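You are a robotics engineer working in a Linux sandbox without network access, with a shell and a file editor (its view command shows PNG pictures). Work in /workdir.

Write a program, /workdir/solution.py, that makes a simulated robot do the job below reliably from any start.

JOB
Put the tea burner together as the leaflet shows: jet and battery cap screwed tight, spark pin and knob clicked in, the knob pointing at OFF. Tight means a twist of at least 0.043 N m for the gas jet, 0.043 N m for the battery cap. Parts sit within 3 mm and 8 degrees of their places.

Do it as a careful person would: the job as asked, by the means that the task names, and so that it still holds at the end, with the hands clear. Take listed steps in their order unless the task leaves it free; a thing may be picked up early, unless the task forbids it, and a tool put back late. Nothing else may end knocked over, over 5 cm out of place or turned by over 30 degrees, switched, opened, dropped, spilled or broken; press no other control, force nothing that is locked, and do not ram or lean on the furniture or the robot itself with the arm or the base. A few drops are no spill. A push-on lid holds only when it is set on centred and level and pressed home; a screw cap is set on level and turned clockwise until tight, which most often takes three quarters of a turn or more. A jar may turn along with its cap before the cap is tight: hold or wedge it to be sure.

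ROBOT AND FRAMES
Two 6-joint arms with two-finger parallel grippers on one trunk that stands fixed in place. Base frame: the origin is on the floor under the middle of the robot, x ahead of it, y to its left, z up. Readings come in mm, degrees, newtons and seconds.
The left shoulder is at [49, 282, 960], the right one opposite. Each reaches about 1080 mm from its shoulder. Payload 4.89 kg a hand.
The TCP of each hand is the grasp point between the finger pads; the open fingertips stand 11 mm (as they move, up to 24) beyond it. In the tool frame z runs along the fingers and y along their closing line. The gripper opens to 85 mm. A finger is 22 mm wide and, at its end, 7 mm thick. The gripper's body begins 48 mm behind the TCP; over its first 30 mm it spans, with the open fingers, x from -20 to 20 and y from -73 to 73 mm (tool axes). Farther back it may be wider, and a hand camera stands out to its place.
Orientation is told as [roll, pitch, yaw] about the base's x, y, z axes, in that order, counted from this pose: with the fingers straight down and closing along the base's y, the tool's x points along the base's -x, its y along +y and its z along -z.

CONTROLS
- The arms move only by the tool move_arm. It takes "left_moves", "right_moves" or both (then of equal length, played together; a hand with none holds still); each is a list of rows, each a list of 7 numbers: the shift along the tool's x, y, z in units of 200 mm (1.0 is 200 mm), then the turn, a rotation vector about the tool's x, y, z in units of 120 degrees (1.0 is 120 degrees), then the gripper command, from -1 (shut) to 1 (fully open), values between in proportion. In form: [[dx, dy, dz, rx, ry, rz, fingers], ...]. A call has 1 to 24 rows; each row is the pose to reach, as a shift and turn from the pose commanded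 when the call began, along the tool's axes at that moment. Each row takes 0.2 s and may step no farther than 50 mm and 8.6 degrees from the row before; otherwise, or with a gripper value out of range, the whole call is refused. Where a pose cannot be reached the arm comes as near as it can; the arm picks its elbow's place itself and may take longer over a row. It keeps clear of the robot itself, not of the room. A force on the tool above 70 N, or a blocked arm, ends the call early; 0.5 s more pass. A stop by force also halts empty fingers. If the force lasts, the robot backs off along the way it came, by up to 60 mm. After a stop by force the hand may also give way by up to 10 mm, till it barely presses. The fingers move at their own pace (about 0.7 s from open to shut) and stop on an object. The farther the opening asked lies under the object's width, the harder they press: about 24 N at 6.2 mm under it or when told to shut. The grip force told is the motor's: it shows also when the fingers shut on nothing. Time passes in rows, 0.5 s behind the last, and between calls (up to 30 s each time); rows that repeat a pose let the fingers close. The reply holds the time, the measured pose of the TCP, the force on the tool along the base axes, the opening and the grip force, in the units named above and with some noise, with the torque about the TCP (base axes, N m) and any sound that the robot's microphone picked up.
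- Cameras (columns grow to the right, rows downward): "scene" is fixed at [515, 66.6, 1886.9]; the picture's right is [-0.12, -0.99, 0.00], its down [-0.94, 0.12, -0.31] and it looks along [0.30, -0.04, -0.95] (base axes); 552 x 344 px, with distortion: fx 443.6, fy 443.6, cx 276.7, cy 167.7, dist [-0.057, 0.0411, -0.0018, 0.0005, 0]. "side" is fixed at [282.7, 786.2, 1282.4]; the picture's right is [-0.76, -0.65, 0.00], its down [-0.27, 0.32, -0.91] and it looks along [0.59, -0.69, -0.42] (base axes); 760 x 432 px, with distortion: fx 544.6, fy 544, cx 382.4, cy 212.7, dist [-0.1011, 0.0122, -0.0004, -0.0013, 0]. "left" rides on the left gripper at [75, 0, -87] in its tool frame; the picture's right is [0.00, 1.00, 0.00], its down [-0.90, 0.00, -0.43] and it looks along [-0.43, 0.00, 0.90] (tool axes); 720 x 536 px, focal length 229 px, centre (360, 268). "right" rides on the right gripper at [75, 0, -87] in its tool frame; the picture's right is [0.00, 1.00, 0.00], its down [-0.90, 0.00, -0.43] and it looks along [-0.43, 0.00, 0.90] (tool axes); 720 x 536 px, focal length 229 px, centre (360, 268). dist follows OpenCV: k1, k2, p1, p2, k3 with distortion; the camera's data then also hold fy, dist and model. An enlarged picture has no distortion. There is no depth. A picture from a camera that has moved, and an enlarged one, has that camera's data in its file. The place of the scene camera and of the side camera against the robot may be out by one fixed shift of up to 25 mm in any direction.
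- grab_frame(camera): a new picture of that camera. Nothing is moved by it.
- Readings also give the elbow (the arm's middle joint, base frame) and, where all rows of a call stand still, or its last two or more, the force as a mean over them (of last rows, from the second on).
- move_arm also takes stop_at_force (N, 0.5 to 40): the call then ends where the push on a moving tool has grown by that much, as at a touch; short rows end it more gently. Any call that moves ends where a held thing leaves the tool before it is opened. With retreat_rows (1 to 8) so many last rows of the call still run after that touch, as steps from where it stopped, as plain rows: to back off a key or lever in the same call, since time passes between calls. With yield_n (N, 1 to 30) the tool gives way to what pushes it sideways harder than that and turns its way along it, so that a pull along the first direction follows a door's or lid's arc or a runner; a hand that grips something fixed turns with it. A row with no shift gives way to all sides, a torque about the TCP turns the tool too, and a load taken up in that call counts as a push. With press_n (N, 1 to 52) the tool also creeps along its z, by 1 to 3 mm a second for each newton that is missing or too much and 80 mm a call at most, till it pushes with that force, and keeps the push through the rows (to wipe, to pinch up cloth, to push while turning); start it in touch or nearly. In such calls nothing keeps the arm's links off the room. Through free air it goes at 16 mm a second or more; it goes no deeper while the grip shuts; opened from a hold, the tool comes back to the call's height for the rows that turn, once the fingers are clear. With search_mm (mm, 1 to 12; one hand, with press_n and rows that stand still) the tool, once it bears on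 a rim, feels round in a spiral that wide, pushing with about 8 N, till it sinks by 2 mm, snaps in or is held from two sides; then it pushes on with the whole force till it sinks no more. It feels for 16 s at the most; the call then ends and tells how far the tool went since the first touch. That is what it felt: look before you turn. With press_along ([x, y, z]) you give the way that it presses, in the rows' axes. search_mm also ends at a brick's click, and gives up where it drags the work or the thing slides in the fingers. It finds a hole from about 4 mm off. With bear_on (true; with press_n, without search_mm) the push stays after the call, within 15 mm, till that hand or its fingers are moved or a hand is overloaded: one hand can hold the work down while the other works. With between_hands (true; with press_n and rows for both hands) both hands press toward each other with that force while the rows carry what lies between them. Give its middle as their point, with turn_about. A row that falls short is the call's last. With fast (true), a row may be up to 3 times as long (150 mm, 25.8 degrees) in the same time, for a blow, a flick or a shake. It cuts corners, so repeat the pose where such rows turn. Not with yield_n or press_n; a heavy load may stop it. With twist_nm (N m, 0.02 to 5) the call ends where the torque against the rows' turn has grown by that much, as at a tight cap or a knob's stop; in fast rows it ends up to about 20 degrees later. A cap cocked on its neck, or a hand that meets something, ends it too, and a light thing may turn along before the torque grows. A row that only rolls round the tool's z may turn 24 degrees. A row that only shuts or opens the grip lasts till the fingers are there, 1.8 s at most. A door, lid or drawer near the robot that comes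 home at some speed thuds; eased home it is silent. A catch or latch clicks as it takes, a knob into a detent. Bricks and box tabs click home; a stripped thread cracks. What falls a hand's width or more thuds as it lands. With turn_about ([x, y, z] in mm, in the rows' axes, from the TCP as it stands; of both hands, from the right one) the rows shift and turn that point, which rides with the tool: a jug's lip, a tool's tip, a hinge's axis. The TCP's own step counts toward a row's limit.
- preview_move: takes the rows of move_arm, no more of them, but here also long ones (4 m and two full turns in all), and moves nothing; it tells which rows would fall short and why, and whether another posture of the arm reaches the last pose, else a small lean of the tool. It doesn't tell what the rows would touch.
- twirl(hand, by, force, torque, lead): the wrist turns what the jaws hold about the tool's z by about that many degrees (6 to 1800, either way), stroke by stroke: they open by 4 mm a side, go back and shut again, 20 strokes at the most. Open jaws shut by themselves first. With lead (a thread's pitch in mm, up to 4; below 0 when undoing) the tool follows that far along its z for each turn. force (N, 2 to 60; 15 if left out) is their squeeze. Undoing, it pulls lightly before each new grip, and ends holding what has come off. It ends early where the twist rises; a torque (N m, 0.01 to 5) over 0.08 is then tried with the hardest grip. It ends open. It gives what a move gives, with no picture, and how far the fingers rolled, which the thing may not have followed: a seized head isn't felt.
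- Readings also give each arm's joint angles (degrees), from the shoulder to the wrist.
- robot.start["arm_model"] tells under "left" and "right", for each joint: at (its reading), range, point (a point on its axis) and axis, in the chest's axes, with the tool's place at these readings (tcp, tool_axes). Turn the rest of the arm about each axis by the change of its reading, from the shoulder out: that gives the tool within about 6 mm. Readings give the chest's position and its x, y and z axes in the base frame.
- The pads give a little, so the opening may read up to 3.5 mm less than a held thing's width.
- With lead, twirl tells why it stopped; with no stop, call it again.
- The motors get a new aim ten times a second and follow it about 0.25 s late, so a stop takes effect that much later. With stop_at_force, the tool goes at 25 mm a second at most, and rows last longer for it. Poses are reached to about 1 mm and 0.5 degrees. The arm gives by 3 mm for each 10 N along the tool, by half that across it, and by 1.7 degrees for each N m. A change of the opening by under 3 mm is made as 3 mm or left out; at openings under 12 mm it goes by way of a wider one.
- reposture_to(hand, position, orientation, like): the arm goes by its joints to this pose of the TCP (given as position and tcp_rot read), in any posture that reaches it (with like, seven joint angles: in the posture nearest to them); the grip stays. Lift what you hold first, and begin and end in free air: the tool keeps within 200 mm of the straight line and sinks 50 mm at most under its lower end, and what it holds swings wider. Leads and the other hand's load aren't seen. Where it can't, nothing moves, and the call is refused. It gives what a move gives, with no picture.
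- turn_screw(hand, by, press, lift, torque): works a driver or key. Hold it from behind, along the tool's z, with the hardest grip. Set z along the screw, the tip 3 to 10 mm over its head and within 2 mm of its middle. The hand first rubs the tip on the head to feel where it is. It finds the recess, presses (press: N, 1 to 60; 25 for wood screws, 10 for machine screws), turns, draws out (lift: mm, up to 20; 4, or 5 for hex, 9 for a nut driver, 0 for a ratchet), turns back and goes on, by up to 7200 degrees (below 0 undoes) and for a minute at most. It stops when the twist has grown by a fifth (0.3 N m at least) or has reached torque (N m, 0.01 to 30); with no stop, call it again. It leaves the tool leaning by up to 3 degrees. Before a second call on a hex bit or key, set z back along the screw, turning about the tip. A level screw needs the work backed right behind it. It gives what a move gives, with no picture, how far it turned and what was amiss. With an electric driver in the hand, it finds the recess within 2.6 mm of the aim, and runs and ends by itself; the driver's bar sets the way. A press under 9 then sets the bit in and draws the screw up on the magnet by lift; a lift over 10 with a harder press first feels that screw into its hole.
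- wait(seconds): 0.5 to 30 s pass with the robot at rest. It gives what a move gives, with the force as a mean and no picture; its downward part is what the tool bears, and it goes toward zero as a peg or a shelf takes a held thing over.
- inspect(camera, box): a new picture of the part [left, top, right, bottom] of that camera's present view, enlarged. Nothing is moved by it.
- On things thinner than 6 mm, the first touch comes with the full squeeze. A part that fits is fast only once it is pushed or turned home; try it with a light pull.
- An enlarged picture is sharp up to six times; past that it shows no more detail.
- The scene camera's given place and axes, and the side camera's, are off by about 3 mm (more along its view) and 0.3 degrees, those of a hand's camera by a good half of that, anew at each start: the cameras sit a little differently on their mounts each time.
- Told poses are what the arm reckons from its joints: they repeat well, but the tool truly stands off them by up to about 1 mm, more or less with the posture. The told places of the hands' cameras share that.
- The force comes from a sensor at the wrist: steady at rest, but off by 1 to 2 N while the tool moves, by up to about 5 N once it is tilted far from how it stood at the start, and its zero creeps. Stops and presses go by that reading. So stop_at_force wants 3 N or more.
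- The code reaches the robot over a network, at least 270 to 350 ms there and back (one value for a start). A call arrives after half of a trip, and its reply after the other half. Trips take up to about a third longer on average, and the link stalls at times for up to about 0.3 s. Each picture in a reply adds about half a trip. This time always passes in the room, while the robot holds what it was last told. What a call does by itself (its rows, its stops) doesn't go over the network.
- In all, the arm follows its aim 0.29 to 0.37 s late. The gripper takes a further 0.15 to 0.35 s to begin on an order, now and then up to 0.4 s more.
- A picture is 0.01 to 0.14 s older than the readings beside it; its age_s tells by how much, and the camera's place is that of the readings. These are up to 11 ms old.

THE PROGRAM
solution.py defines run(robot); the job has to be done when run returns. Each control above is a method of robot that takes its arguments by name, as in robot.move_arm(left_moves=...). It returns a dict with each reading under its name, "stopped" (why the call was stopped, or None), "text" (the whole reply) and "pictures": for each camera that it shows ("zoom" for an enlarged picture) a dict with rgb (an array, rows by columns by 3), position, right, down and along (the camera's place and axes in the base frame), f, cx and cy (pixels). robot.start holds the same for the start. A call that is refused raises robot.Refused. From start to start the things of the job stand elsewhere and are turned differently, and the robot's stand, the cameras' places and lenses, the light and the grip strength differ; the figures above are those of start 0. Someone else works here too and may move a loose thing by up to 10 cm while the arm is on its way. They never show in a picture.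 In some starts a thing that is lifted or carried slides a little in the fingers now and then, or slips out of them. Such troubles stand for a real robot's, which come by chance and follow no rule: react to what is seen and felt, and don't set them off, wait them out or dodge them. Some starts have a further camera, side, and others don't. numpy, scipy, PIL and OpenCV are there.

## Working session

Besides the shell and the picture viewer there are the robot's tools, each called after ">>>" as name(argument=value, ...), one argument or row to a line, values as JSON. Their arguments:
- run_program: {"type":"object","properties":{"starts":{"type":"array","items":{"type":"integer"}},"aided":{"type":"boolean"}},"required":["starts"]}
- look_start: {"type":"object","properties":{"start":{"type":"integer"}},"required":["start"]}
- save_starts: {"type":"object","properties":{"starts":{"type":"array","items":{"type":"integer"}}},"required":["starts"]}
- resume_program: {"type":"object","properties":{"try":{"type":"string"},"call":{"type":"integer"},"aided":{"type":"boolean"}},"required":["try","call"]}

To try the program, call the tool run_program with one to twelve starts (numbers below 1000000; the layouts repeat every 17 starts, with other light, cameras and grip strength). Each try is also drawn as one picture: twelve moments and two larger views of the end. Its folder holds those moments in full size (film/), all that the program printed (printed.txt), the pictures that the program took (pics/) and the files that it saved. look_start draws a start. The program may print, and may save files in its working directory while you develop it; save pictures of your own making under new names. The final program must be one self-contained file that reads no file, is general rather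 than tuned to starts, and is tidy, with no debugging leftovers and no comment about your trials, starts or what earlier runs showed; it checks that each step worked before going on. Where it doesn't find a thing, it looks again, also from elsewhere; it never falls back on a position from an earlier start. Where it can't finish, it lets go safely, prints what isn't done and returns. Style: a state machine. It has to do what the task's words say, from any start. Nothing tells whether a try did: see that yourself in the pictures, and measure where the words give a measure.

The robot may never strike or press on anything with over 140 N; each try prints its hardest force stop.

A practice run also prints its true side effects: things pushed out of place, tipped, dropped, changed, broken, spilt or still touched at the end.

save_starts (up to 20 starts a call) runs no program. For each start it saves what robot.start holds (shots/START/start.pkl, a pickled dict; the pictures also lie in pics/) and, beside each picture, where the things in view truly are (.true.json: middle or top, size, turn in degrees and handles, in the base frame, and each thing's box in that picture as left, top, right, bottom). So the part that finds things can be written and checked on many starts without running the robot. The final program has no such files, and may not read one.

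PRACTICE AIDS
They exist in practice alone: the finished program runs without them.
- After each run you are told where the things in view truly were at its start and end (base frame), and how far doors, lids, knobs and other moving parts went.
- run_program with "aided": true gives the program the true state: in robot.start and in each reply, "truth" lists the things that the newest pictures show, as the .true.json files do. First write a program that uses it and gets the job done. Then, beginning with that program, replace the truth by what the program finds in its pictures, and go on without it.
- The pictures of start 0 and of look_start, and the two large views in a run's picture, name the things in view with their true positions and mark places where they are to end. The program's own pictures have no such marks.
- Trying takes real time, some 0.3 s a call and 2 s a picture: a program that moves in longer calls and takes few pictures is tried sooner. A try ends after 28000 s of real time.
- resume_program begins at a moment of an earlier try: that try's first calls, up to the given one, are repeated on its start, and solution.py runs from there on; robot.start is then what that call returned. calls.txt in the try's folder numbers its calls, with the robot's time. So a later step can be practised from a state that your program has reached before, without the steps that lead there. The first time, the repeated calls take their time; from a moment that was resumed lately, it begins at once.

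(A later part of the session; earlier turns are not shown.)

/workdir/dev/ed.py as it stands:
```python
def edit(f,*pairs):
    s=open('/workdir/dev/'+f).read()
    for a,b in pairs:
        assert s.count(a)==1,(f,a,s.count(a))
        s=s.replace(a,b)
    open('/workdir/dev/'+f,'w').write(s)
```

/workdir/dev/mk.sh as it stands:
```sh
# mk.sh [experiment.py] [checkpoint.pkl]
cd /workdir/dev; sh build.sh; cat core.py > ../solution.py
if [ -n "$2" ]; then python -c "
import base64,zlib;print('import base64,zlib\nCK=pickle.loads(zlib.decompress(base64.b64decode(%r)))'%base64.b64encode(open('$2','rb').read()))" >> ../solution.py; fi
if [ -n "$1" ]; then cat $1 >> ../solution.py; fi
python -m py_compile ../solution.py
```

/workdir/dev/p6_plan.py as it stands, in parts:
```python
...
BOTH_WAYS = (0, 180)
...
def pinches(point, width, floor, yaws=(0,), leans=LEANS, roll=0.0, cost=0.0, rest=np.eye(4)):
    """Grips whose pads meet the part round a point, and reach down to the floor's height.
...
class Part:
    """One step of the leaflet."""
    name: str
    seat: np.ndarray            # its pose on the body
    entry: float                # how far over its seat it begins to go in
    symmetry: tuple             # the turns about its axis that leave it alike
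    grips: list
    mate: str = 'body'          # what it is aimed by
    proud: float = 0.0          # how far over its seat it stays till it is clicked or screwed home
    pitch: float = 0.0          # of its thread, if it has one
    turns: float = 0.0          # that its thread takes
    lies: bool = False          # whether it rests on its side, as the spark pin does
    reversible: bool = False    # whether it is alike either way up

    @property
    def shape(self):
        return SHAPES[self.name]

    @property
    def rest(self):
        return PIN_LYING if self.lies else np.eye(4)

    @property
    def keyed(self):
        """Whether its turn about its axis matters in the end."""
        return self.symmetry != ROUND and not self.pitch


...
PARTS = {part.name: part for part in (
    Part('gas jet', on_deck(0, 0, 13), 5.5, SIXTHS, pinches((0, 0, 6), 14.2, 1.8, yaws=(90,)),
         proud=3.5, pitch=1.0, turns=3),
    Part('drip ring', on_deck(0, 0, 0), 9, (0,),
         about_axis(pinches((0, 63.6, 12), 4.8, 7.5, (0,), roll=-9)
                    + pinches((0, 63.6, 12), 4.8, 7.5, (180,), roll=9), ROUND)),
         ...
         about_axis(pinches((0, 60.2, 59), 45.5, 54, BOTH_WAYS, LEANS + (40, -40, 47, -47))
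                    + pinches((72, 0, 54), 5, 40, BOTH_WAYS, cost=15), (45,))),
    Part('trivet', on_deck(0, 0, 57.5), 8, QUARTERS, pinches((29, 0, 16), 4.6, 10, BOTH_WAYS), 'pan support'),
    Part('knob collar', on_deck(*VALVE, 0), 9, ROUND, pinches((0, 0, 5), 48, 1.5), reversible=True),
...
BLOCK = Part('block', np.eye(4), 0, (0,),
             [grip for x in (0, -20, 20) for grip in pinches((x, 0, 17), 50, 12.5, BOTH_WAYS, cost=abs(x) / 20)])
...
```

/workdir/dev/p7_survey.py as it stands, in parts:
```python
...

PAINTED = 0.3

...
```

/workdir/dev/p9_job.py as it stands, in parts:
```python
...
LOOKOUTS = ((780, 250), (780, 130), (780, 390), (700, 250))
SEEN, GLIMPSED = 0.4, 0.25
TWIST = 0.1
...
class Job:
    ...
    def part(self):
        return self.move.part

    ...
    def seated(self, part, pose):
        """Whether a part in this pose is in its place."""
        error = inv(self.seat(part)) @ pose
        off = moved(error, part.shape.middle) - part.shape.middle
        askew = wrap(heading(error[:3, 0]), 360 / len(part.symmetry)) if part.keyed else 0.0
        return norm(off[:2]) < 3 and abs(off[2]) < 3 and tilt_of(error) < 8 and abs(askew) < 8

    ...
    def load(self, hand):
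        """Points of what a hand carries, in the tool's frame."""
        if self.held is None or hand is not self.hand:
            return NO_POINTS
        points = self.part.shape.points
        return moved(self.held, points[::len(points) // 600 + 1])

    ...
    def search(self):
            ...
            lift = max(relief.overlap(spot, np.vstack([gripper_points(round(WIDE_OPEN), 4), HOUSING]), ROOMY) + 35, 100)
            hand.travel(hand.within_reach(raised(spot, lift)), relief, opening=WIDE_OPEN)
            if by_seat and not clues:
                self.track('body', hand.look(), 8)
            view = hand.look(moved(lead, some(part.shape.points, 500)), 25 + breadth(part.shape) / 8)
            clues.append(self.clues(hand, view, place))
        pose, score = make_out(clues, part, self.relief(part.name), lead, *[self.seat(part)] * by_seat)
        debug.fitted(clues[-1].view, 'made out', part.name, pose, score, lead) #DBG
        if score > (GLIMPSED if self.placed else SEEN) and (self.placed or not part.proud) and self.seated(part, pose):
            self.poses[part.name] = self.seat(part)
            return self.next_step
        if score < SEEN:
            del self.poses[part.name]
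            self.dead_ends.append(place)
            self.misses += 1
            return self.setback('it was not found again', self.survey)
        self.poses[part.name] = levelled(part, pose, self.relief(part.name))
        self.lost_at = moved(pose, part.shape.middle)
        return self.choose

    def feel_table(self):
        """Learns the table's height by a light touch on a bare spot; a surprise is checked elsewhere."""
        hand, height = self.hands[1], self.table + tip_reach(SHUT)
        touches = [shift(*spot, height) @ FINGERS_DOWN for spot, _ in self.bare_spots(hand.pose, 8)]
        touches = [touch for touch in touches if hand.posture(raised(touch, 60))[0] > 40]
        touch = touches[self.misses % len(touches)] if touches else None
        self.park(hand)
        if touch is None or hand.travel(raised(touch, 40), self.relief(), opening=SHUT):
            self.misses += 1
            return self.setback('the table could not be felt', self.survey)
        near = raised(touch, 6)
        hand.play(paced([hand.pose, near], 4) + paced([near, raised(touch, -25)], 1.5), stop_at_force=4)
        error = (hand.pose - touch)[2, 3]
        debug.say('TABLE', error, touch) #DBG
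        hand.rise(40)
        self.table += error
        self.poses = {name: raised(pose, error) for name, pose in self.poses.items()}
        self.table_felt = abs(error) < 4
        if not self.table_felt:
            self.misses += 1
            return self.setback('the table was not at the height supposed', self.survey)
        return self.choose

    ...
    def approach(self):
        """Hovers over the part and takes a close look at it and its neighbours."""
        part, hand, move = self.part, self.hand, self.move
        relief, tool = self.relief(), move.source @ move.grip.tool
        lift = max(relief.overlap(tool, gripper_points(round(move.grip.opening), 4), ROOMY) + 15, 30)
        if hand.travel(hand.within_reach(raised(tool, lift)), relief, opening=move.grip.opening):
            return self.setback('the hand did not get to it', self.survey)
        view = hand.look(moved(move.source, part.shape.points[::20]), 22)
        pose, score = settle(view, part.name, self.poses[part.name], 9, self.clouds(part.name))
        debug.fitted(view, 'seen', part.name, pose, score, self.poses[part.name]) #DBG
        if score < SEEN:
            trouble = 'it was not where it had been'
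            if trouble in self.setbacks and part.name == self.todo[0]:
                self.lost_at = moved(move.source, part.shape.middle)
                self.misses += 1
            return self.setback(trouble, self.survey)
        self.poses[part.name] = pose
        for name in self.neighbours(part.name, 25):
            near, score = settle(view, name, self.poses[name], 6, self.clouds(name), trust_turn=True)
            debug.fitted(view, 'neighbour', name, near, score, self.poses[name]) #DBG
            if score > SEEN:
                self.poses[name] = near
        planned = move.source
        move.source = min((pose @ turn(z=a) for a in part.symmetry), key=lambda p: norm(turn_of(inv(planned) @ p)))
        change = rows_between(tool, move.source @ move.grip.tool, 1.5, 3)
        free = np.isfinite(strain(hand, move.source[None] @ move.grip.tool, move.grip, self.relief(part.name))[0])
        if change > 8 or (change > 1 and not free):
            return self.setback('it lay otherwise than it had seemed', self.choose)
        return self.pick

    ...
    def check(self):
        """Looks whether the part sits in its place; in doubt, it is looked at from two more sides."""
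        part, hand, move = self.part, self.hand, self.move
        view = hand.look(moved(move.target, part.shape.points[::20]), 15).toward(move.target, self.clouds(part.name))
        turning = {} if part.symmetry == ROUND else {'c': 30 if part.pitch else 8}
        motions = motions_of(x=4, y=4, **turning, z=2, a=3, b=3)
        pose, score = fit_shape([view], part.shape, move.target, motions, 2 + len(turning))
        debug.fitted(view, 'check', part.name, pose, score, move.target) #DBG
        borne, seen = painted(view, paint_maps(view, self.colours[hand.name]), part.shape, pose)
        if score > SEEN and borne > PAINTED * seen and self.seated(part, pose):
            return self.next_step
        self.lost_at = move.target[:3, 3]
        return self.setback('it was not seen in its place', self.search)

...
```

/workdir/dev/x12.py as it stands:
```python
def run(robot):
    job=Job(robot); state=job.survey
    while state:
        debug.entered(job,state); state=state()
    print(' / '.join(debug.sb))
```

```bash
cd /workdir/dev; python - <<'P'
from ed import edit
edit('p7_survey.py',('PAINTED = 0.3','PAINTED = 0.2'))
edit('p6_plan.py',('''    reversible: bool = False    # whether it is alike either way up
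''','''    reversible: bool = False    # whether it is alike either way up
    plain: float = 0.4          # the share of its edges that must show; those of thin bars are faint
'''),('''cost=15), (45,))),''','''cost=15), (45,)), plain=0.25),'''),
('''pinches((29, 0, 16), 4.6, 10, BOTH_WAYS), 'pan support'),''','''pinches((29, 0, 16), 4.6, 10, BOTH_WAYS), 'pan support',
         plain=0.33),'''))
edit('p9_job.py',('SEEN, GLIMPSED = 0.4, 0.25','GLIMPSED = 0.25'),
('''        if score > (GLIMPSED if self.placed else SEEN) and (self.placed or not part.proud) and self.seated(part, pose):
''','''        fitted = score > GLIMPSED if self.placed else score > part.plain and not part.proud
        if fitted and self.seated(part, pose):
'''),('''        if score < SEEN:
            del self''','''        if score < part.plain:
            del self'''),
('''        if score < SEEN:
            trouble = 'it was not where it had been'
            if trouble in self.setbacks and part.name == self.todo[0]:
''','''        trouble = 'it was not where it had been'
        second_look = trouble in self.setbacks
        if score < part.plain * (0.75 if second_look else 1.0):
            if second_look and part.name == self.todo[0]:
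'''),('''            if score > SEEN:
                self.poses[name] = near''','''            if score > PARTS.get(name, BLOCK).plain:
                self.poses[name] = near'''),('if score > SEEN and borne','if score > part.plain and borne'))
P
grep -n "SEEN" p*.py; awk 'length>120' p*.py | grep -v DBG; sh mk.sh x12.py; python - <<'P'
import pickle,numpy as np
D=sum((pickle.load(open('/tmp/pp%d.pkl'%k,'rb')) for k in(0,1)),[])
print([(d[1],round(d[2],2),round(float(d[3]),2),round(d[4]),d[5],d[6]) for d in D if d[0]=='held' and (d[2]<0.5 or d[4]>3.5)])
P
grep -hE " (WIDE|MATE) " ../runs/04[1]_*/log.txt ../runs/037*/log.txt| sed -E 's/.*(WIDE|MATE) ([a-z ]*) \[.*\] ([0-9.]+) moved.*/\1_\2 \3/; s/ ([a-z])/_\1/' | sort | awk '{if($1!=p){printf "\n%s:",$1;n=0} if(n++<5)printf " %s",$2; p=$1}'
```

```text
[('pan support', 0.47, 0.8, 2, '/023_start35', 150), ('trivet', 0.66, 0.8, 4, '/024_start38', 286), ('pan support', 0.47, 0.75, 1, '/030_start39', 173), ('drip ring', 0.26, 0.96, 7, '/033_start201', 50), ('gas jet', 0.39, 0.8, 9, '/024_start36', 41), ('gas jet', 0.41, 0.9, 15, '/024_start36', 48), ('gas jet', 0.54, 0.91, 15, '/024_start36', 56), ('trivet', 0.5, 0.83, 2, '/031_start51', 180), ('pan support', 0.49, 0.83, -1, '/041_start226', 155)]

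MATE_body: 0.58 0.59 0.62 0.62 0.63
MATE_burner_cup: 0.59 0.65 0.66 0.67 0.67
MATE_flame_ring: 0.80 0.86 0.87 0.87 0.87
MATE_pan_support: 0.57 0.61 0.64 0.64 0.65
WIDE_body: 0.28 0.41 0.47 0.47 0.51
```

```bash
cd /workdir/dev; grep -v "   >" ../runs/033_start201/log.txt | awk '$1>=49 && $1<=76' | grep -vE "==|preview" | cut -c1-170 | head -16; grep -E "WIDE body.*\] 0\.(2|3|4[01])" ../runs/04[1]_*/log.txt ../runs/037*/log.txt | cut -c1-200
```

```text
 50 128.5 HELD drip ring [881.4 -174.4 830.5 | yaw 2.2 tilt 0.8] 0.26 moved [-1.0, -0.5, 0.1] turn [0.2, -0.6, 0.7]
 50 128.5    loose [884.3 -173.4 825.5 | yaw 2.3 tilt 5.8] 0.29 [2.9, 1.0, -5.0]
 51 128.5 WIDE body [881.2 -175.0 739.8 | yaw 1.5 tilt 0.0] 0.68 moved [0.1, -0.1, 0.5] turn [0.0, 0.0, 0.1]
 51 128.5 MATE body [881.4 -174.9 739.6 | yaw 1.4 tilt 0.0] 0.80 moved [0.2, 0.1, 0.2] turn [0.0, 0.0, -0.0]
 53 134.1 LOWERED True height 1.15 off [-0.6, -0.6]
 56 137.2 CHECK drip ring [883.5 -174.0 813.3 | yaw 1.3 tilt 5.6] 0.72 moved [2.1, 0.9, 3.9] turn [0.9, -5.5, -0.1]
 56 137.2 SETBACK drip ring it was not seen in its place -> search
 60 143.5 MADE OUT drip ring [883.3 -174.4 814.0 | yaw 129.5 tilt 4.9] 0.56 moved [2.0, 0.5, 4.6] turn [-5.2, -3.0, 128.1]
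 61 143.5 WIDE body [881.0 -175.2 740.0 | yaw 1.5 tilt 0.0] 0.60 moved [-0.4, -0.3, 0.6] turn [0.0, 0.0, 0.0]
 62 143.5 PLAN drip ring 1.60 right final w 4.80 20.80 pick [923.0 -226.0 848.9 | yaw -140.3 tilt 172.7] spare 34 roll -38 place [814.2 -176.9 841.2 | yaw 91.5 tilt 171.0
 64 157.7 SEEN drip ring [883.1 -174.1 813.9 | yaw -3.6 tilt 4.9] 0.68 moved [-0.2, 0.3, 0.0] turn [11.2, 0.7, -132.7]
 64 157.7 SETBACK drip ring it lay otherwise than it had seemed -> choose
 65 157.7 PLAN drip ring 1.20 right final w 4.80 20.80 pick [893.6 -239.7 846.4 | yaw -168.5 tilt 170.4] spare 84 roll -10 place [899.9 -239.2 841.2 | yaw -163.5 tilt 171
 67 164.3 SEEN drip ring [883.3 -174.1 813.9 | yaw -3.3 tilt 4.9] 0.65 moved [0.1, 0.0, 0.0] turn [-0.0, -0.0, 0.3]
 71 172.9 HELD drip ring [881.7 -176.0 827.2 | yaw 1.2 tilt 2.1] 0.73 moved [0.1, -1.0, -1.9] turn [-1.1, -1.5, -0.0]
 71 172.9    loose [881.7 -175.9 827.2 | yaw 0.8 tilt 2.0] 0.73 [-0.0, 0.0, -0.0]
../runs/041_start232/log.txt:114 293.0 WIDE body [869.9 -100.2 738.4 | yaw 2.4 tilt 0.0] 0.28 moved [3.0, -2.0, 0.5] turn [0.0, 0.0, -0.1]
../runs/037_start22/log.txt: 21  57.9 WIDE body [909.8 -100.7 739.2 | yaw 0.1 tilt 0.0] 0.41 moved [0.7, -0.8, 0.2] turn [0.0, 0.0, -0.1]
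```

```bash
cd /workdir/dev; sed -n '/ 7  29.8 /p' ../runs/041_start232/log.txt | cut -c150-600; for f in ../runs/041*/log.txt ../runs/03[017]*/log.txt; do grep -B1 " TABLE " $f | head -2 | sed -E 's/.*\} \[[^]]*\] \[[^]]*\] F \[[^,]*,[^,]*, ([^]]*)\].* w [0-9.]* ([0-9.]*) stopped in row ([0-9]*).*/F\1 g\2 r\3/; s/.*TABLE ([-0-9.]*) \[([0-9]*)[^ ]* (-?[0-9]*).*/e\1 \2,\3/' | tr '\n' ' '; grep -h "LOWERED" $f | awk '{print $6}' | sort -n | awk '{a[NR]=$1} END{printf "h%s ;", a[int((NR+1)/2)]}'; done | fold -w 200; grep -E "LOWERED|PRESSED|CHECK|calibrated" ../runs/041_start232/log.txt | cut -c1-150
```

```text
 18 (right hand): the force on the tool changed by as much as was asked; the commanded pose now lies on the row's line, as far along as the tool got

F1.6 g25.50 r16 e-0.42 880,-400 h0.19 ;F1.4 g22.90 r17 e-0.32 840,-420 h0.20 ;F1.4 g24.40 r15 e-0.22 740,-320 h0.04 ;F0.5 g24.00 r16 e-0.82 720,-500 h0.02 ;F1.1 g22.40 r17 e-0.22 900,-480 h0.10 ;F1.3 
g16.80 r16 e-0.52 900,-540 h0.02 ;F1.0 g36.20 r16 e-0.92 740,-380 h0.14 ;F1.3 g32.40 r16 e0.18 860,-320 h-0.06 ;F1.1 g35.50 r18 e-2.12 820,-620 h0.00 ;F0.8 g22.00 r17 e-0.62 740,-540 h0.15 ;F1.1 g33.6
0 r16 e0.58 900,-320 h-0.09 ;F0.8 g21.20 r17 e-0.62 920,-380 h0.09 ;F1.2 g21.20 r16 e-0.92 740,-320 h0.08 ;F1.3 g24.40 r16 e-0.42 920,-380 h0.21 ;F1.1 g20.20 r15 e-0.72 740,-320 h0.22 ;F1.1 g22.40 r16
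 e-0.22 920,-380 h0.30 ;F1.0 g21.30 r16 e-0.92 740,-320 h0.12 ;F1.1 g31.40 r16 e-0.12 680,-260 h0.20 ;F0.8 g18.40 r15 e-0.52 740,-360 h0.25 ;F0.7 g32.20 r16 e-0.32 740,-500 h0.22 ;F0.8 g24.50 r17 e-0.
52 920,-380 h0.06 ;F1.5 g23.20 r17 e-0.62 840,-420 h-0.07 ;F0.8 g21.60 r17 e-0.92 740,-320 h0.21 ;  0   0.0 calibrated left [74.6, -1.0, -85.0] 0.64
  0   0.0 calibrated right [73.6, 1.5, -84.1] 0.87
 19  51.9 LOWERED True height 3.23 off [-0.6, -0.5]
 43 124.5 CHECK gas jet [866.5 -98.3 821.5 | yaw -102.5 tilt 1.1] 0.90 moved [-0.3, -0.7, 0.7] turn [0.2, 1.1, 1.8]
 54 153.1 LOWERED True height -0.28 off [0.8, -0.1]
 57 156.4 CHECK drip ring [867.9 -98.1 807.0 | yaw 2.6 tilt 0.1] 0.76 moved [1.0, 0.1, -0.9] turn [0.1, 0.0, -0.0]
 66 179.1 LOWERED True height 0.00 off [0.3, -0.5]
 76 198.7 LOWERED True height 0.11 off [-0.4, -0.0]
 86 220.6 LOWERED True height 0.26 off [0.4, 0.1]
104 274.0 LOWERED True height 0.30 off [0.1, 0.2]
116 298.3 LOWERED True height 7.30 off [0.4, 0.0]
117 302.3 PRESSED height 1.01 snap
120 305.4 CHECK spark pin [904.1 -96.6 810.4 | yaw 2.5 tilt 0.2] 0.67 moved [-0.4, 0.2, 1.2] turn [0.0, 0.2, 0.0]
131 330.2 LOWERED True height -0.04 off [0.5, 0.3]
134 333.3 CHECK burner cup [867.4 -98.1 810.9 | yaw 17.7 tilt 0.1] 0.72 moved [0.5, 0.1, -0.0] turn [-0.1, -0.1, 0.0]
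144 353.6 LOWERED True height -0.16 off [0.1, 0.2]
147 356.8 CHECK flame ring [867.1 -97.7 837.9 | yaw 17.6 tilt 0.2] 0.87 moved [-0.0, -0.0, 0.1] turn [-0.1, 0.2, 0.0]
157 375.8 LOWERED True height -0.02 off [0.1, 0.0]
160 378.9 CHECK burner cap [867.4 -98.1 847.9 | yaw 17.7 tilt 0.1] 0.90 moved [0.4, -0.4, 0.0] turn [0.0, -0.1, -0.0]
```

```bash
cd /workdir/dev; python - <<'P'
from ed import edit
edit('p9_job.py',('self.table_felt = abs(error) < 4','self.table_felt = abs(error) < 1.5 + self.misses'))
P
mkdir -p old/v34; cp p*.py old/v34/; sh mk.sh x12.py
```

```text
(no output)
```

>>> run_program(
  starts=[232,236,237,238,239,240,241,242,243,244,245,249],
)

```text
start 232: the program ran to its end; ended at 583 s after 245 calls; force stops 0; side effects: none; picture: runs/042_start232/film.png
truly, at the start (base frame, mm): tea burner body middle [845.0, -99.0, 785.0], turned -87.0 degrees; drip ring middle [901.0, -468.0, 748.0], turned 85.0 degrees; burner cup middle [746.0, -293.0, 756.0], turned -15.0 degrees; flame ring middle [725.0, -478.0, 748.0], turned -28.0 degrees; burner cap middle [885.0, -307.0, 746.0], turned -88.0 degrees; pan support middle [863.0, 255.0, 772.0], turned 3.0 degrees; tea pan trivet middle [682.0, 225.0, 750.0], turned -123.0 degrees; knob collar middle [709.0, -571.0, 744.0], turned -168.0 degrees; battery middle [712.0, 110.0, 765.0], turned -10.0 degrees; gas jet middle [754.0, -379.0, 746.0], turned 147.0 degrees; spark pin middle [737.0, 111.0, 745.0], turned 75.0 degrees; gas knob middle [1049.0, 66.0, 753.0], turned -161.0 degrees; battery cap middle [822.0, 108.0, 752.0], turned -134.0 degrees; parts block middle [705.0, 78.0, 751.0], turned -93.0 degrees
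truly, at the end (base frame, mm): tea burner body middle [844.0, -99.0, 785.0], turned -87.0 degrees; drip ring middle [867.0, -98.0, 818.0], turned -87.0 degrees; burner cup middle [867.0, -99.0, 830.0], turned 3.0 degrees; flame ring middle [867.0, -99.0, 848.0], turned 4.0 degrees; burner cap middle [867.0, -98.0, 856.0], turned -71.0 degrees; pan support middle [867.0, -99.0, 842.0], turned 2.0 degrees; tea pan trivet middle [868.0, -99.0, 877.0], turned -178.0 degrees; knob collar middle [736.0, -164.0, 814.0], turned -136.0 degrees; battery middle [731.0, -40.0, 807.0], turned -23.0 degrees; gas jet middle [867.0, -98.0, 829.0], turned -42.0 degrees; spark pin middle [903.0, -97.0, 830.0], turned 171.0 degrees; gas knob middle [736.0, -164.0, 832.0], turned -85.0 degrees; battery cap middle [731.0, -39.0, 826.0], turned 7.0 degrees
The tea burner is put together.
8 jet: the table was no / 67 pin: no grip on is fr

start 236: the program ran to its end; ended at 538 s after 243 calls; force stops 0; side effects: none; picture: runs/042_start236/film.png
truly, at the start (base frame, mm): tea burner body middle [874.0, -88.0, 785.0], turned -89.0 degrees; drip ring middle [913.0, -513.0, 748.0], turned -180.0 degrees; burner cup middle [859.0, -379.0, 756.0], turned -6.0 degrees; flame ring middle [673.0, -367.0, 748.0], turned 42.0 degrees; burner cap middle [782.0, -334.0, 746.0], turned -8.0 degrees; pan support middle [953.0, 329.0, 772.0], turned -129.0 degrees; tea pan trivet middle [760.0, 247.0, 750.0], turned -83.0 degrees; knob collar middle [782.0, -408.0, 744.0], turned 81.0 degrees; battery middle [692.0, 146.0, 765.0], turned -4.0 degrees; gas jet middle [669.0, -160.0, 746.0], turned 66.0 degrees; spark pin middle [828.0, 90.0, 745.0], turned 123.0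 degrees; gas knob middle [1019.0, 100.0, 753.0], turned -169.0 degrees; battery cap middle [898.0, 145.0, 752.0], turned -14.0 degrees; parts block middle [725.0, 80.0, 751.0], turned -90.0 degrees
truly, at the end (base frame, mm): tea burner body middle [874.0, -88.0, 785.0], turned -89.0 degrees; drip ring middle [895.0, -88.0, 818.0], turned -89.0 degrees; burner cup middle [896.0, -88.0, 830.0], turned 10.0 degrees; flame ring middle [896.0, -88.0, 848.0], turned 73.0 degrees; burner cap middle [896.0, -89.0, 856.0], turned 8.0 degrees; pan support middle [896.0, -88.0, 842.0], turned -179.0 degrees; tea pan trivet middle [896.0, -88.0, 877.0], turned -89.0 degrees; knob collar middle [763.0, -150.0, 814.0], turned 37.0 degrees; battery middle [761.0, -25.0, 807.0], turned -19.0 degrees; gas jet middle [896.0, -88.0, 829.0], turned 105.0 degrees; spark pin middle [932.0, -87.0, 830.0], turned 179.0 degrees; gas knob middle [764.0, -150.0, 832.0], turned -88.0 degrees; battery cap middle [762.0, -25.0, 826.0], turned 137.0 degrees
The tea burner is put together.
160 collar: slipped out of t

start 237: the program ran to its end; ended at 496 s after 228 calls; force stops 0; side effects: none; picture: runs/042_start237/film.png
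truly, at the start (base frame, mm): tea burner body middle [875.0, -45.0, 785.0], turned -86.0 degrees; drip ring middle [947.0, -401.0, 748.0], turned -68.0 degrees; burner cup middle [1026.0, -248.0, 756.0], turned 170.0 degrees; flame ring middle [907.0, -233.0, 748.0], turned 30.0 degrees; burner cap middle [813.0, -261.0, 746.0], turned 165.0 degrees; pan support middle [1058.0, 340.0, 772.0], turned 13.0 degrees; tea pan trivet middle [820.0, 403.0, 750.0], turned 129.0 degrees; knob collar middle [823.0, -538.0, 744.0], turned -55.0 degrees; battery middle [685.0, 244.0, 765.0], turned -179.0 degrees; gas jet middle [739.0, -197.0, 746.0], turned 174.0 degrees; spark pin middle [788.0, 184.0, 745.0], turned 109.0 degrees; gas knob middle [966.0, 190.0, 753.0], turned -50.0 degrees; battery cap middle [926.0, 122.0, 752.0], turned 127.0 degrees; parts block middle [775.0, 130.0, 751.0], turned -90.0 degrees
truly, at the end (base frame, mm): tea burner body middle [874.0, -45.0, 785.0], turned -86.0 degrees; drip ring middle [896.0, -44.0, 818.0], turned -86.0 degrees; burner cup middle [897.0, -44.0, 830.0], turned 174.0 degrees; flame ring middle [897.0, -45.0, 848.0], turned 4.0 degrees; burner cap middle [897.0, -45.0, 856.0], turned -176.0 degrees; pan support middle [897.0, -45.0, 842.0], turned 3.0 degrees; tea pan trivet middle [897.0, -44.0, 877.0], turned 94.0 degrees; knob collar middle [768.0, -113.0, 814.0], turned -21.0 degrees; battery middle [760.0, 13.0, 807.0], turned 155.0 degrees; gas jet middle [897.0, -44.0, 829.0], turned 168.0 degrees; spark pin middle [933.0, -42.0, 831.0], turned -179.0 degrees; gas knob middle [768.0, -112.0, 832.0], turned -86.0 degrees; battery cap middle [760.0, 13.0, 826.0], turned -35.0 degrees
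The tea burner is put together.

start 238: the program ran to its end; ended at 563 s after 245 calls; force stops 0; side effects: none; picture: runs/042_start238/film.png
truly, at the start (base frame, mm): tea burner body middle [888.0, 50.0, 785.0], turned -90.0 degrees; drip ring middle [853.0, -374.0, 748.0], turned -171.0 degrees; burner cup middle [955.0, -142.0, 756.0], turned 79.0 degrees; flame ring middle [819.0, -124.0, 748.0], turned 178.0 degrees; burner cap middle [850.0, -230.0, 746.0], turned -155.0 degrees; pan support middle [1040.0, 400.0, 772.0], turned 1.0 degrees; tea pan trivet middle [858.0, 390.0, 750.0], turned -70.0 degrees; knob collar middle [706.0, -282.0, 744.0], turned 166.0 degrees; battery middle [700.0, 120.0, 765.0], turned 123.0 degrees; gas jet middle [763.0, -181.0, 746.0], turned -120.0 degrees; spark pin middle [754.0, 219.0, 745.0], turned 161.0 degrees; gas knob middle [900.0, 252.0, 753.0], turned -8.0 degrees; battery cap middle [845.0, 197.0, 752.0], turned 84.0 degrees; parts block middle [743.0, 254.0, 751.0], turned -101.0 degrees
truly, at the end (base frame, mm): tea burner body middle [887.0, 50.0, 785.0], turned -90.0 degrees; drip ring middle [909.0, 50.0, 818.0], turned -90.0 degrees; burner cup middle [910.0, 50.0, 830.0], turned 94.0 degrees; flame ring middle [910.0, 50.0, 848.0], turned 148.0 degrees; burner cap middle [910.0, 50.0, 856.0], turned -124.0 degrees; pan support middle [909.0, 50.0, 842.0], turned 0.0 degrees; tea pan trivet middle [908.0, 50.0, 877.0], turned -90.0 degrees; knob collar middle [776.0, -10.0, 814.0], turned -179.0 degrees; battery middle [776.0, 115.0, 807.0], turned 124.0 degrees; gas jet middle [910.0, 50.0, 829.0], turned -15.0 degrees; spark pin middle [946.0, 50.0, 830.0],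 turned 88.0 degrees; gas knob middle [777.0, -10.0, 832.0], turned -91.0 degrees; battery cap middle [777.0, 115.0, 826.0], turned -52.0 degrees
The tea burner is put together.
76 pin: no grip on is fr / 164 trivet: did not go down

start 239: the program ran to its end; ended at 619 s after 265 calls; force stops 0; side effects: none; picture: runs/042_start239/film.png
truly, at the start (base frame, mm): tea burner body middle [840.0, -161.0, 785.0], turned -93.0 degrees; drip ring middle [1028.0, -494.0, 748.0], turned -9.0 degrees; burner cup middle [919.0, -356.0, 756.0], turned -68.0 degrees; flame ring middle [797.0, -341.0, 748.0], turned -90.0 degrees; burner cap middle [759.0, -459.0, 746.0], turned -45.0 degrees; pan support middle [904.0, 171.0, 772.0], turned 169.0 degrees; tea pan trivet middle [701.0, 317.0, 750.0], turned 77.0 degrees; knob collar middle [695.0, -362.0, 744.0], turned 54.0 degrees; battery middle [622.0, 115.0, 765.0], turned -143.0 degrees; gas jet middle [648.0, -249.0, 746.0], turned 60.0 degrees; spark pin middle [743.0, -8.0, 745.0], turned 166.0 degrees; gas knob middle [960.0, 5.0, 753.0], turned 20.0 degrees; battery cap middle [820.0, 12.0, 752.0], turned -97.0 degrees; parts block middle [725.0, 30.0, 751.0], turned -90.0 degrees
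truly, at the end (base frame, mm): tea burner body middle [840.0, -161.0, 785.0], turned -93.0 degrees; drip ring middle [862.0, -163.0, 818.0], turned -93.0 degrees; burner cup middle [862.0, -162.0, 830.0], turned -57.0 degrees; flame ring middle [862.0, -162.0, 848.0], turned -18.0 degrees; burner cap middle [862.0, -162.0, 856.0], turned -18.0 degrees; pan support middle [863.0, -162.0, 842.0], turned 87.0 degrees; tea pan trivet middle [863.0, -162.0, 877.0], turned -3.0 degrees; knob collar middle [725.0, -214.0, 814.0], turned 66.0 degrees; battery middle [733.0, -89.0, 807.0], turned -148.0 degrees; gas jet middle [862.0, -162.0, 829.0], turned -168.0 degrees; spark pin middle [898.0, -164.0, 831.0], turned -123.0 degrees; gas knob middle [726.0, -214.0, 832.0], turned -93.0 degrees; battery cap middle [733.0, -90.0, 826.0], turned 111.0 degrees
The tea burner is put together.
61 pin: no grip on is fr / 212 battery: slipped out of t

start 240: the program ran to its end; ended at 508 s after 226 calls; force stops 0; side effects: none; picture: runs/042_start240/film.png
truly, at the start (base frame, mm): tea burner body middle [838.0, 50.0, 785.0], turned -90.0 degrees; drip ring middle [1001.0, -291.0, 748.0], turned 156.0 degrees; burner cup middle [902.0, -140.0, 756.0], turned -32.0 degrees; flame ring middle [796.0, -133.0, 748.0], turned -128.0 degrees; burner cap middle [737.0, -301.0, 746.0], turned 66.0 degrees; pan support middle [902.0, 448.0, 772.0], turned -177.0 degrees; tea pan trivet middle [697.0, 433.0, 750.0], turned -171.0 degrees; knob collar middle [1000.0, -119.0, 744.0], turned 45.0 degrees; battery middle [667.0, 80.0, 765.0], turned -176.0 degrees; gas jet middle [667.0, -122.0, 746.0], turned -8.0 degrees; spark pin middle [667.0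, 160.0, 745.0], turned 138.0 degrees; gas knob middle [952.0, 211.0, 753.0], turned -92.0 degrees; battery cap middle [885.0, 260.0, 752.0], turned 108.0 degrees; parts block middle [725.0, 230.0, 751.0], turned -90.0 degrees
truly, at the end (base frame, mm): tea burner body middle [837.0, 50.0, 785.0], turned -90.0 degrees; drip ring middle [860.0, 49.0, 818.0], turned -90.0 degrees; burner cup middle [860.0, 50.0, 830.0], turned -32.0 degrees; flame ring middle [860.0, 50.0, 848.0], turned -83.0 degrees; burner cap middle [860.0, 51.0, 856.0], turned 96.0 degrees; pan support middle [860.0, 50.0, 842.0], turned 90.0 degrees; tea pan trivet middle [861.0, 49.0, 877.0], turned 180.0 degrees; knob collar middle [726.0, -10.0, 814.0], turned 15.0 degrees; battery middle [727.0, 115.0, 807.0], turned 169.0 degrees; gas jet middle [860.0, 50.0, 829.0], turned 104.0 degrees; spark pin middle [896.0, 50.0, 831.0], turned 176.0 degrees; gas knob middle [727.0, -10.0, 832.0], turned -90.0 degrees; battery cap middle [727.0, 115.0, 826.0], turned -117.0 degrees
The tea burner is put together.
51 ring: could not be mad

start 241: the program ran to its end; ended at 533 s after 248 calls; force stops 0; side effects: none; picture: runs/042_start241/film.png
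truly, at the start (base frame, mm): tea burner body middle [892.0, 58.0, 785.0], turned -90.0 degrees; drip ring middle [967.0, -253.0, 748.0], turned -110.0 degrees; burner cup middle [747.0, -209.0, 756.0], turned -82.0 degrees; flame ring middle [766.0, -326.0, 748.0], turned -15.0 degrees; burner cap middle [834.0, -224.0, 746.0], turned -94.0 degrees; pan support middle [998.0, 361.0, 772.0], turned -81.0 degrees; tea pan trivet middle [774.0, 398.0, 750.0], turned -157.0 degrees; knob collar middle [779.0, -460.0, 744.0], turned -38.0 degrees; battery middle [710.0, 172.0, 765.0], turned 14.0 degrees; gas jet middle [738.0, -119.0, 746.0], turned 43.0 degrees; spark pin middle [733.0, 288.0, 745.0], turned 174.0 degrees; gas knob middle [941.0, 224.0, 753.0], turned 130.0 degrees; battery cap middle [845.0, 229.0, 752.0], turned 16.0 degrees; parts block middle [737.0, 253.0, 751.0], turned -74.0 degrees
truly, at the end (base frame, mm): tea burner body middle [891.0, 58.0, 785.0], turned -90.0 degrees; drip ring middle [913.0, 58.0, 818.0], turned -90.0 degrees; burner cup middle [913.0, 58.0, 830.0], turned -22.0 degrees; flame ring middle [913.0, 58.0, 848.0], turned 0.0 degrees; burner cap middle [914.0, 58.0, 856.0], turned -79.0 degrees; pan support middle [914.0, 58.0, 842.0], turned -90.0 degrees; tea pan trivet middle [915.0, 58.0, 877.0], turned 180.0 degrees; knob collar middle [780.0, -2.0, 814.0], turned -8.0 degrees; battery middle [780.0, 124.0, 807.0], turned 14.0 degrees; gas jet middle [914.0, 58.0, 829.0], turned 45.0 degrees; spark pin middle [950.0, 58.0, 830.0], turned -144.0 degrees; gas knob middle [781.0, -2.0, 832.0], turned -90.0 degrees; battery cap middle [781.0, 123.0, 826.0], turned -164.0 degrees
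The tea burner is put together.
76 pin: no grip on is fr

start 242: the program ran to its end; ended at 710 s after 217 calls; force stops 1, the hardest at 76 N; side effects: none; picture: runs/042_start242/film.png
truly, at the start (base frame, mm): tea burner body middle [876.0, -74.0, 785.0], turned -92.0 degrees; drip ring middle [974.0, -521.0, 748.0], turned 70.0 degrees; burner cup middle [956.0, -364.0, 756.0], turned 106.0 degrees; flame ring middle [744.0, -331.0, 748.0], turned 17.0 degrees; burner cap middle [854.0, -265.0, 746.0], turned -88.0 degrees; pan support middle [960.0, 335.0, 772.0], turned 55.0 degrees; tea pan trivet middle [768.0, 324.0, 750.0], turned 173.0 degrees; knob collar middle [714.0, -420.0, 744.0], turned 141.0 degrees; battery middle [744.0, 77.0, 765.0], turned 66.0 degrees; gas jet middle [792.0, -238.0, 746.0], turned -129.0 degrees; spark pin middle [784.0, 131.0, 745.0], turned -113.0 degrees; gas knob middle [1063.0, 151.0, 753.0], turned -48.0 degrees; battery cap middle [924.0, 152.0, 752.0], turned 8.0 degrees; parts block middle [767.0, 167.0, 751.0], turned -99.0 degrees
truly, at the end (base frame, mm): tea burner body middle [851.0, -438.0, 785.0], turned -150.0 degrees; drip ring middle [863.0, -457.0, 818.0], turned -150.0 degrees; burner cup middle [999.0, -527.0, 756.0], turned -76.0 degrees; flame ring middle [682.0, -434.0, 748.0], turned -32.0 degrees; burner cap middle [722.0, -499.0, 746.0], turned -168.0 degrees; pan support middle [960.0, 335.0, 772.0], turned 55.0 degrees; tea pan trivet middle [768.0, 324.0, 750.0], turned 173.0 degrees; knob collar middle [673.0, -486.0, 744.0], turned -178.0 degrees; battery middle [744.0, 77.0, 765.0], turned 66.0 degrees; gas jet middle [862.0, -458.0, 829.0],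 turned -178.0 degrees; spark pin middle [880.0, -489.0, 830.0], turned 135.0 degrees; gas knob middle [1063.0, 151.0, 753.0], turned -48.0 degrees; battery cap middle [924.0, 152.0, 752.0], turned 8.0 degrees
Stopped at the burner cup: no grip on it is free. Not done: burner cup, flame ring, burner cap, pan support, trivet, knob collar, gas knob, battery, battery cap.
70 ring: not seen in its  / 78 ring: not where had be / 99 ring: did not go down  / 101 ring: could not be mad / 103 ring: slipped out of t / 133 pin: no grip on is fr / 167 cup: no grip on is fr / 171 cup: no grip on is fr / 175 cup: no grip on is fr / 179 cup: no grip on is fr / 183 cup: no grip on is fr / 187 cup: no grip on is fr / 191 cup: no grip on is fr / 195 cup: no grip on is fr / 199 cup: no grip on is fr / 203 cup: no grip on is fr / 207 cup: no grip on is fr / 211 cup: no grip on is fr / 215 cup: no grip on is fr

start 243: the program ran to its end; ended at 563 s after 256 calls; force stops 0; side effects: none; picture: runs/042_start243/film.png
truly, at the start (base frame, mm): tea burner body middle [888.0, -100.0, 785.0], turned -90.0 degrees; drip ring middle [978.0, -436.0, 748.0], turned -10.0 degrees; burner cup middle [813.0, -498.0, 756.0], turned 117.0 degrees; flame ring middle [942.0, -288.0, 748.0], turned -65.0 degrees; burner cap middle [832.0, -367.0, 746.0], turned 9.0 degrees; pan support middle [1102.0, 149.0, 772.0], turned -127.0 degrees; tea pan trivet middle [851.0, 278.0, 750.0], turned -9.0 degrees; knob collar middle [721.0, -483.0, 744.0], turned 131.0 degrees; battery middle [693.0, -7.0, 765.0], turned -22.0 degrees; gas jet middle [701.0, -249.0, 746.0], turned 133.0 degrees; spark pin middle [780.0, 66.0, 745.0], turned -101.0 degrees; gas knob middle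 [945.0, 87.0, 753.0], turned 78.0 degrees; battery cap middle [900.0, 152.0, 752.0], turned 69.0 degrees; parts block middle [751.0, 95.0, 751.0], turned -71.0 degrees
truly, at the end (base frame, mm): tea burner body middle [887.0, -100.0, 785.0], turned -90.0 degrees; drip ring middle [909.0, -100.0, 818.0], turned -91.0 degrees; burner cup middle [910.0, -100.0, 830.0], turned 147.0 degrees; flame ring middle [911.0, -100.0, 848.0], turned -95.0 degrees; burner cap middle [911.0, -100.0, 856.0], turned 24.0 degrees; pan support middle [910.0, -100.0, 842.0], turned 180.0 degrees; tea pan trivet middle [910.0, -100.0, 877.0], turned 0.0 degrees; knob collar middle [776.0, -160.0, 814.0], turned 161.0 degrees; battery middle [777.0, -35.0, 807.0], turned -37.0 degrees; gas jet middle [910.0, -100.0, 829.0], turned -120.0 degrees; spark pin middle [946.0, -100.0, 831.0], turned 176.0 degrees; gas knob middle [777.0, -160.0, 832.0], turned -90.0 degrees; battery cap middle [777.0, -35.0, 826.0], turned -141.0 degrees
The tea burner is put together.
70 pin: no grip on is fr

start 244: the program ran to its end; ended at 695 s after 278 calls; force stops 0; side effects: none; picture: runs/042_start244/film.png
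truly, at the start (base frame, mm): tea burner body middle [854.0, -104.0, 785.0], turned -95.0 degrees; drip ring middle [1027.0, -475.0, 748.0], turned 171.0 degrees; burner cup middle [850.0, -304.0, 756.0], turned 41.0 degrees; flame ring middle [719.0, -368.0, 748.0], turned -61.0 degrees; burner cap middle [848.0, -503.0, 746.0], turned -130.0 degrees; pan support middle [915.0, 335.0, 772.0], turned 8.0 degrees; tea pan trivet middle [717.0, 237.0, 750.0], turned 79.0 degrees; knob collar middle [734.0, -281.0, 744.0], turned 85.0 degrees; battery middle [661.0, 39.0, 765.0], turned -6.0 degrees; gas jet middle [649.0, -329.0, 746.0], turned 5.0 degrees; spark pin middle [797.0, 87.0, 745.0], turned -156.0 degrees; gas knob middle [964.0, 87.0, 753.0], turned -65.0 degrees; battery cap middle [877.0, 152.0, 752.0], turned 45.0 degrees; parts block middle [737.0, 113.0, 751.0], turned -119.0 degrees
truly, at the end (base frame, mm): tea burner body middle [854.0, -104.0, 785.0], turned -95.0 degrees; drip ring middle [876.0, -107.0, 818.0], turned -92.0 degrees; burner cup middle [876.0, -105.0, 830.0], turned 47.0 degrees; flame ring middle [876.0, -106.0, 848.0], turned -51.0 degrees; burner cap middle [877.0, -106.0, 856.0], turned -105.0 degrees; pan support middle [876.0, -106.0, 842.0], turned -4.0 degrees; tea pan trivet middle [876.0, -106.0, 877.0], turned -3.0 degrees; knob collar middle [738.0, -155.0, 814.0], turned 51.0 degrees; battery middle [748.0, -30.0, 807.0], turned -11.0 degrees; gas jet middle [876.0, -106.0, 829.0], turned -155.0 degrees; spark pin middle [912.0, -109.0, 830.0], turned -133.0 degrees; gas knob middle [739.0, -155.0, 832.0], turned -95.0 degrees; battery cap middle [749.0, -30.0, 826.0], turned -170.0 degrees
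The tea burner is put together.
49 ring: slipped out of t / 69 ring: slipped out of t / 95 pin: no grip on is fr

start 245: the program ran to its end; ended at 558 s after 258 calls; force stops 0; side effects: none; picture: runs/042_start245/film.png
truly, at the start (base frame, mm): tea burner body middle [882.0, -7.0, 785.0], turned -91.0 degrees; drip ring middle [1025.0, -364.0, 748.0], turned -176.0 degrees; burner cup middle [821.0, -379.0, 756.0], turned 19.0 degrees; flame ring middle [874.0, -215.0, 748.0], turned -39.0 degrees; burner cap middle [762.0, -279.0, 746.0], turned -86.0 degrees; pan support middle [1012.0, 349.0, 772.0], turned 92.0 degrees; tea pan trivet middle [832.0, 386.0, 750.0], turned 30.0 degrees; knob collar middle [792.0, -525.0, 744.0], turned 171.0 degrees; battery middle [695.0, 29.0, 765.0], turned 83.0 degrees; gas jet middle [762.0, -165.0, 746.0], turned -78.0 degrees; spark pin middle [850.0, 208.0, 745.0], turned -107.0 degrees; gas knob middle [963.0, 167.0, 753.0], turned 12.0 degrees; battery cap middle [897.0, 185.0, 752.0], turned 112.0 degrees; parts block middle [789.0, 199.0, 751.0], turned -86.0 degrees
truly, at the end (base frame, mm): tea burner body middle [881.0, -7.0, 785.0], turned -90.0 degrees; drip ring middle [903.0, -8.0, 818.0], turned -90.0 degrees; burner cup middle [903.0, -7.0, 830.0], turned 48.0 degrees; flame ring middle [904.0, -7.0, 848.0], turned -10.0 degrees; burner cap middle [904.0, -8.0, 856.0], turned -71.0 degrees; pan support middle [904.0, -8.0, 842.0], turned 90.0 degrees; tea pan trivet middle [904.0, -8.0, 877.0], turned 0.0 degrees; knob collar middle [770.0, -67.0, 814.0], turned -159.0 degrees; battery middle [770.0, 59.0, 807.0], turned 83.0 degrees; gas jet middle [904.0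, -8.0, 829.0], turned -76.0 degrees; gas knob middle [770.0, -67.0, 832.0], turned -89.0 degrees; battery cap middle [771.0, 58.0, 826.0], turned -112.0 degrees
The tea burner is put together.
74 pin: no grip on is fr

start 249: the program ran to its end; ended at 635 s after 260 calls; force stops 0; side effects: none; picture: runs/042_start249/film.png
truly, at the start (base frame, mm): tea burner body middle [845.0, -99.0, 785.0], turned -87.0 degrees; drip ring middle [901.0, -468.0, 748.0], turned 85.0 degrees; burner cup middle [746.0, -293.0, 756.0], turned -15.0 degrees; flame ring middle [725.0, -478.0, 748.0], turned -28.0 degrees; burner cap middle [885.0, -307.0, 746.0], turned -88.0 degrees; pan support middle [863.0, 255.0, 772.0], turned 3.0 degrees; tea pan trivet middle [682.0, 225.0, 750.0], turned -123.0 degrees; knob collar middle [709.0, -571.0, 744.0], turned -168.0 degrees; battery middle [712.0, 110.0, 765.0], turned -10.0 degrees; gas jet middle [754.0, -379.0, 746.0], turned 147.0 degrees; spark pin middle [737.0, 111.0, 745.0], turned 75.0 degrees; gas knob middle [1049.0, 66.0, 753.0], turned -161.0 degrees; battery cap middle [822.0, 108.0, 752.0], turned -134.0 degrees; parts block middle [705.0, 78.0, 751.0], turned -93.0 degrees
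truly, at the end (base frame, mm): tea burner body middle [844.0, -99.0, 785.0], turned -87.0 degrees; drip ring middle [867.0, -98.0, 818.0], turned -87.0 degrees; burner cup middle [867.0, -99.0, 830.0], turned -83.0 degrees; flame ring middle [867.0, -99.0, 848.0], turned 6.0 degrees; burner cap middle [867.0, -99.0, 856.0], turned -70.0 degrees; pan support middle [868.0, -99.0, 842.0], turned 3.0 degrees; tea pan trivet middle [868.0, -99.0, 877.0], turned -177.0 degrees; knob collar middle [736.0, -164.0, 814.0], turned -119.0 degrees; battery middle [730.0, -39.0, 807.0], turned -23.0 degrees; gas jet middle [867.0, -98.0, 829.0], turned -43.0 degrees; spark pin middle [903.0, -97.0, 831.0], turned 83.0 degrees; gas knob middle [737.0, -164.0, 832.0], turned -86.0 degrees; battery cap middle [731.0, -40.0, 826.0], turned 19.0 degrees
The tea burner is put together.
59 pin: no grip on is fr / 89 cup: slipped out of t / 103 cup: not where had be / 112 cup: not found again
```

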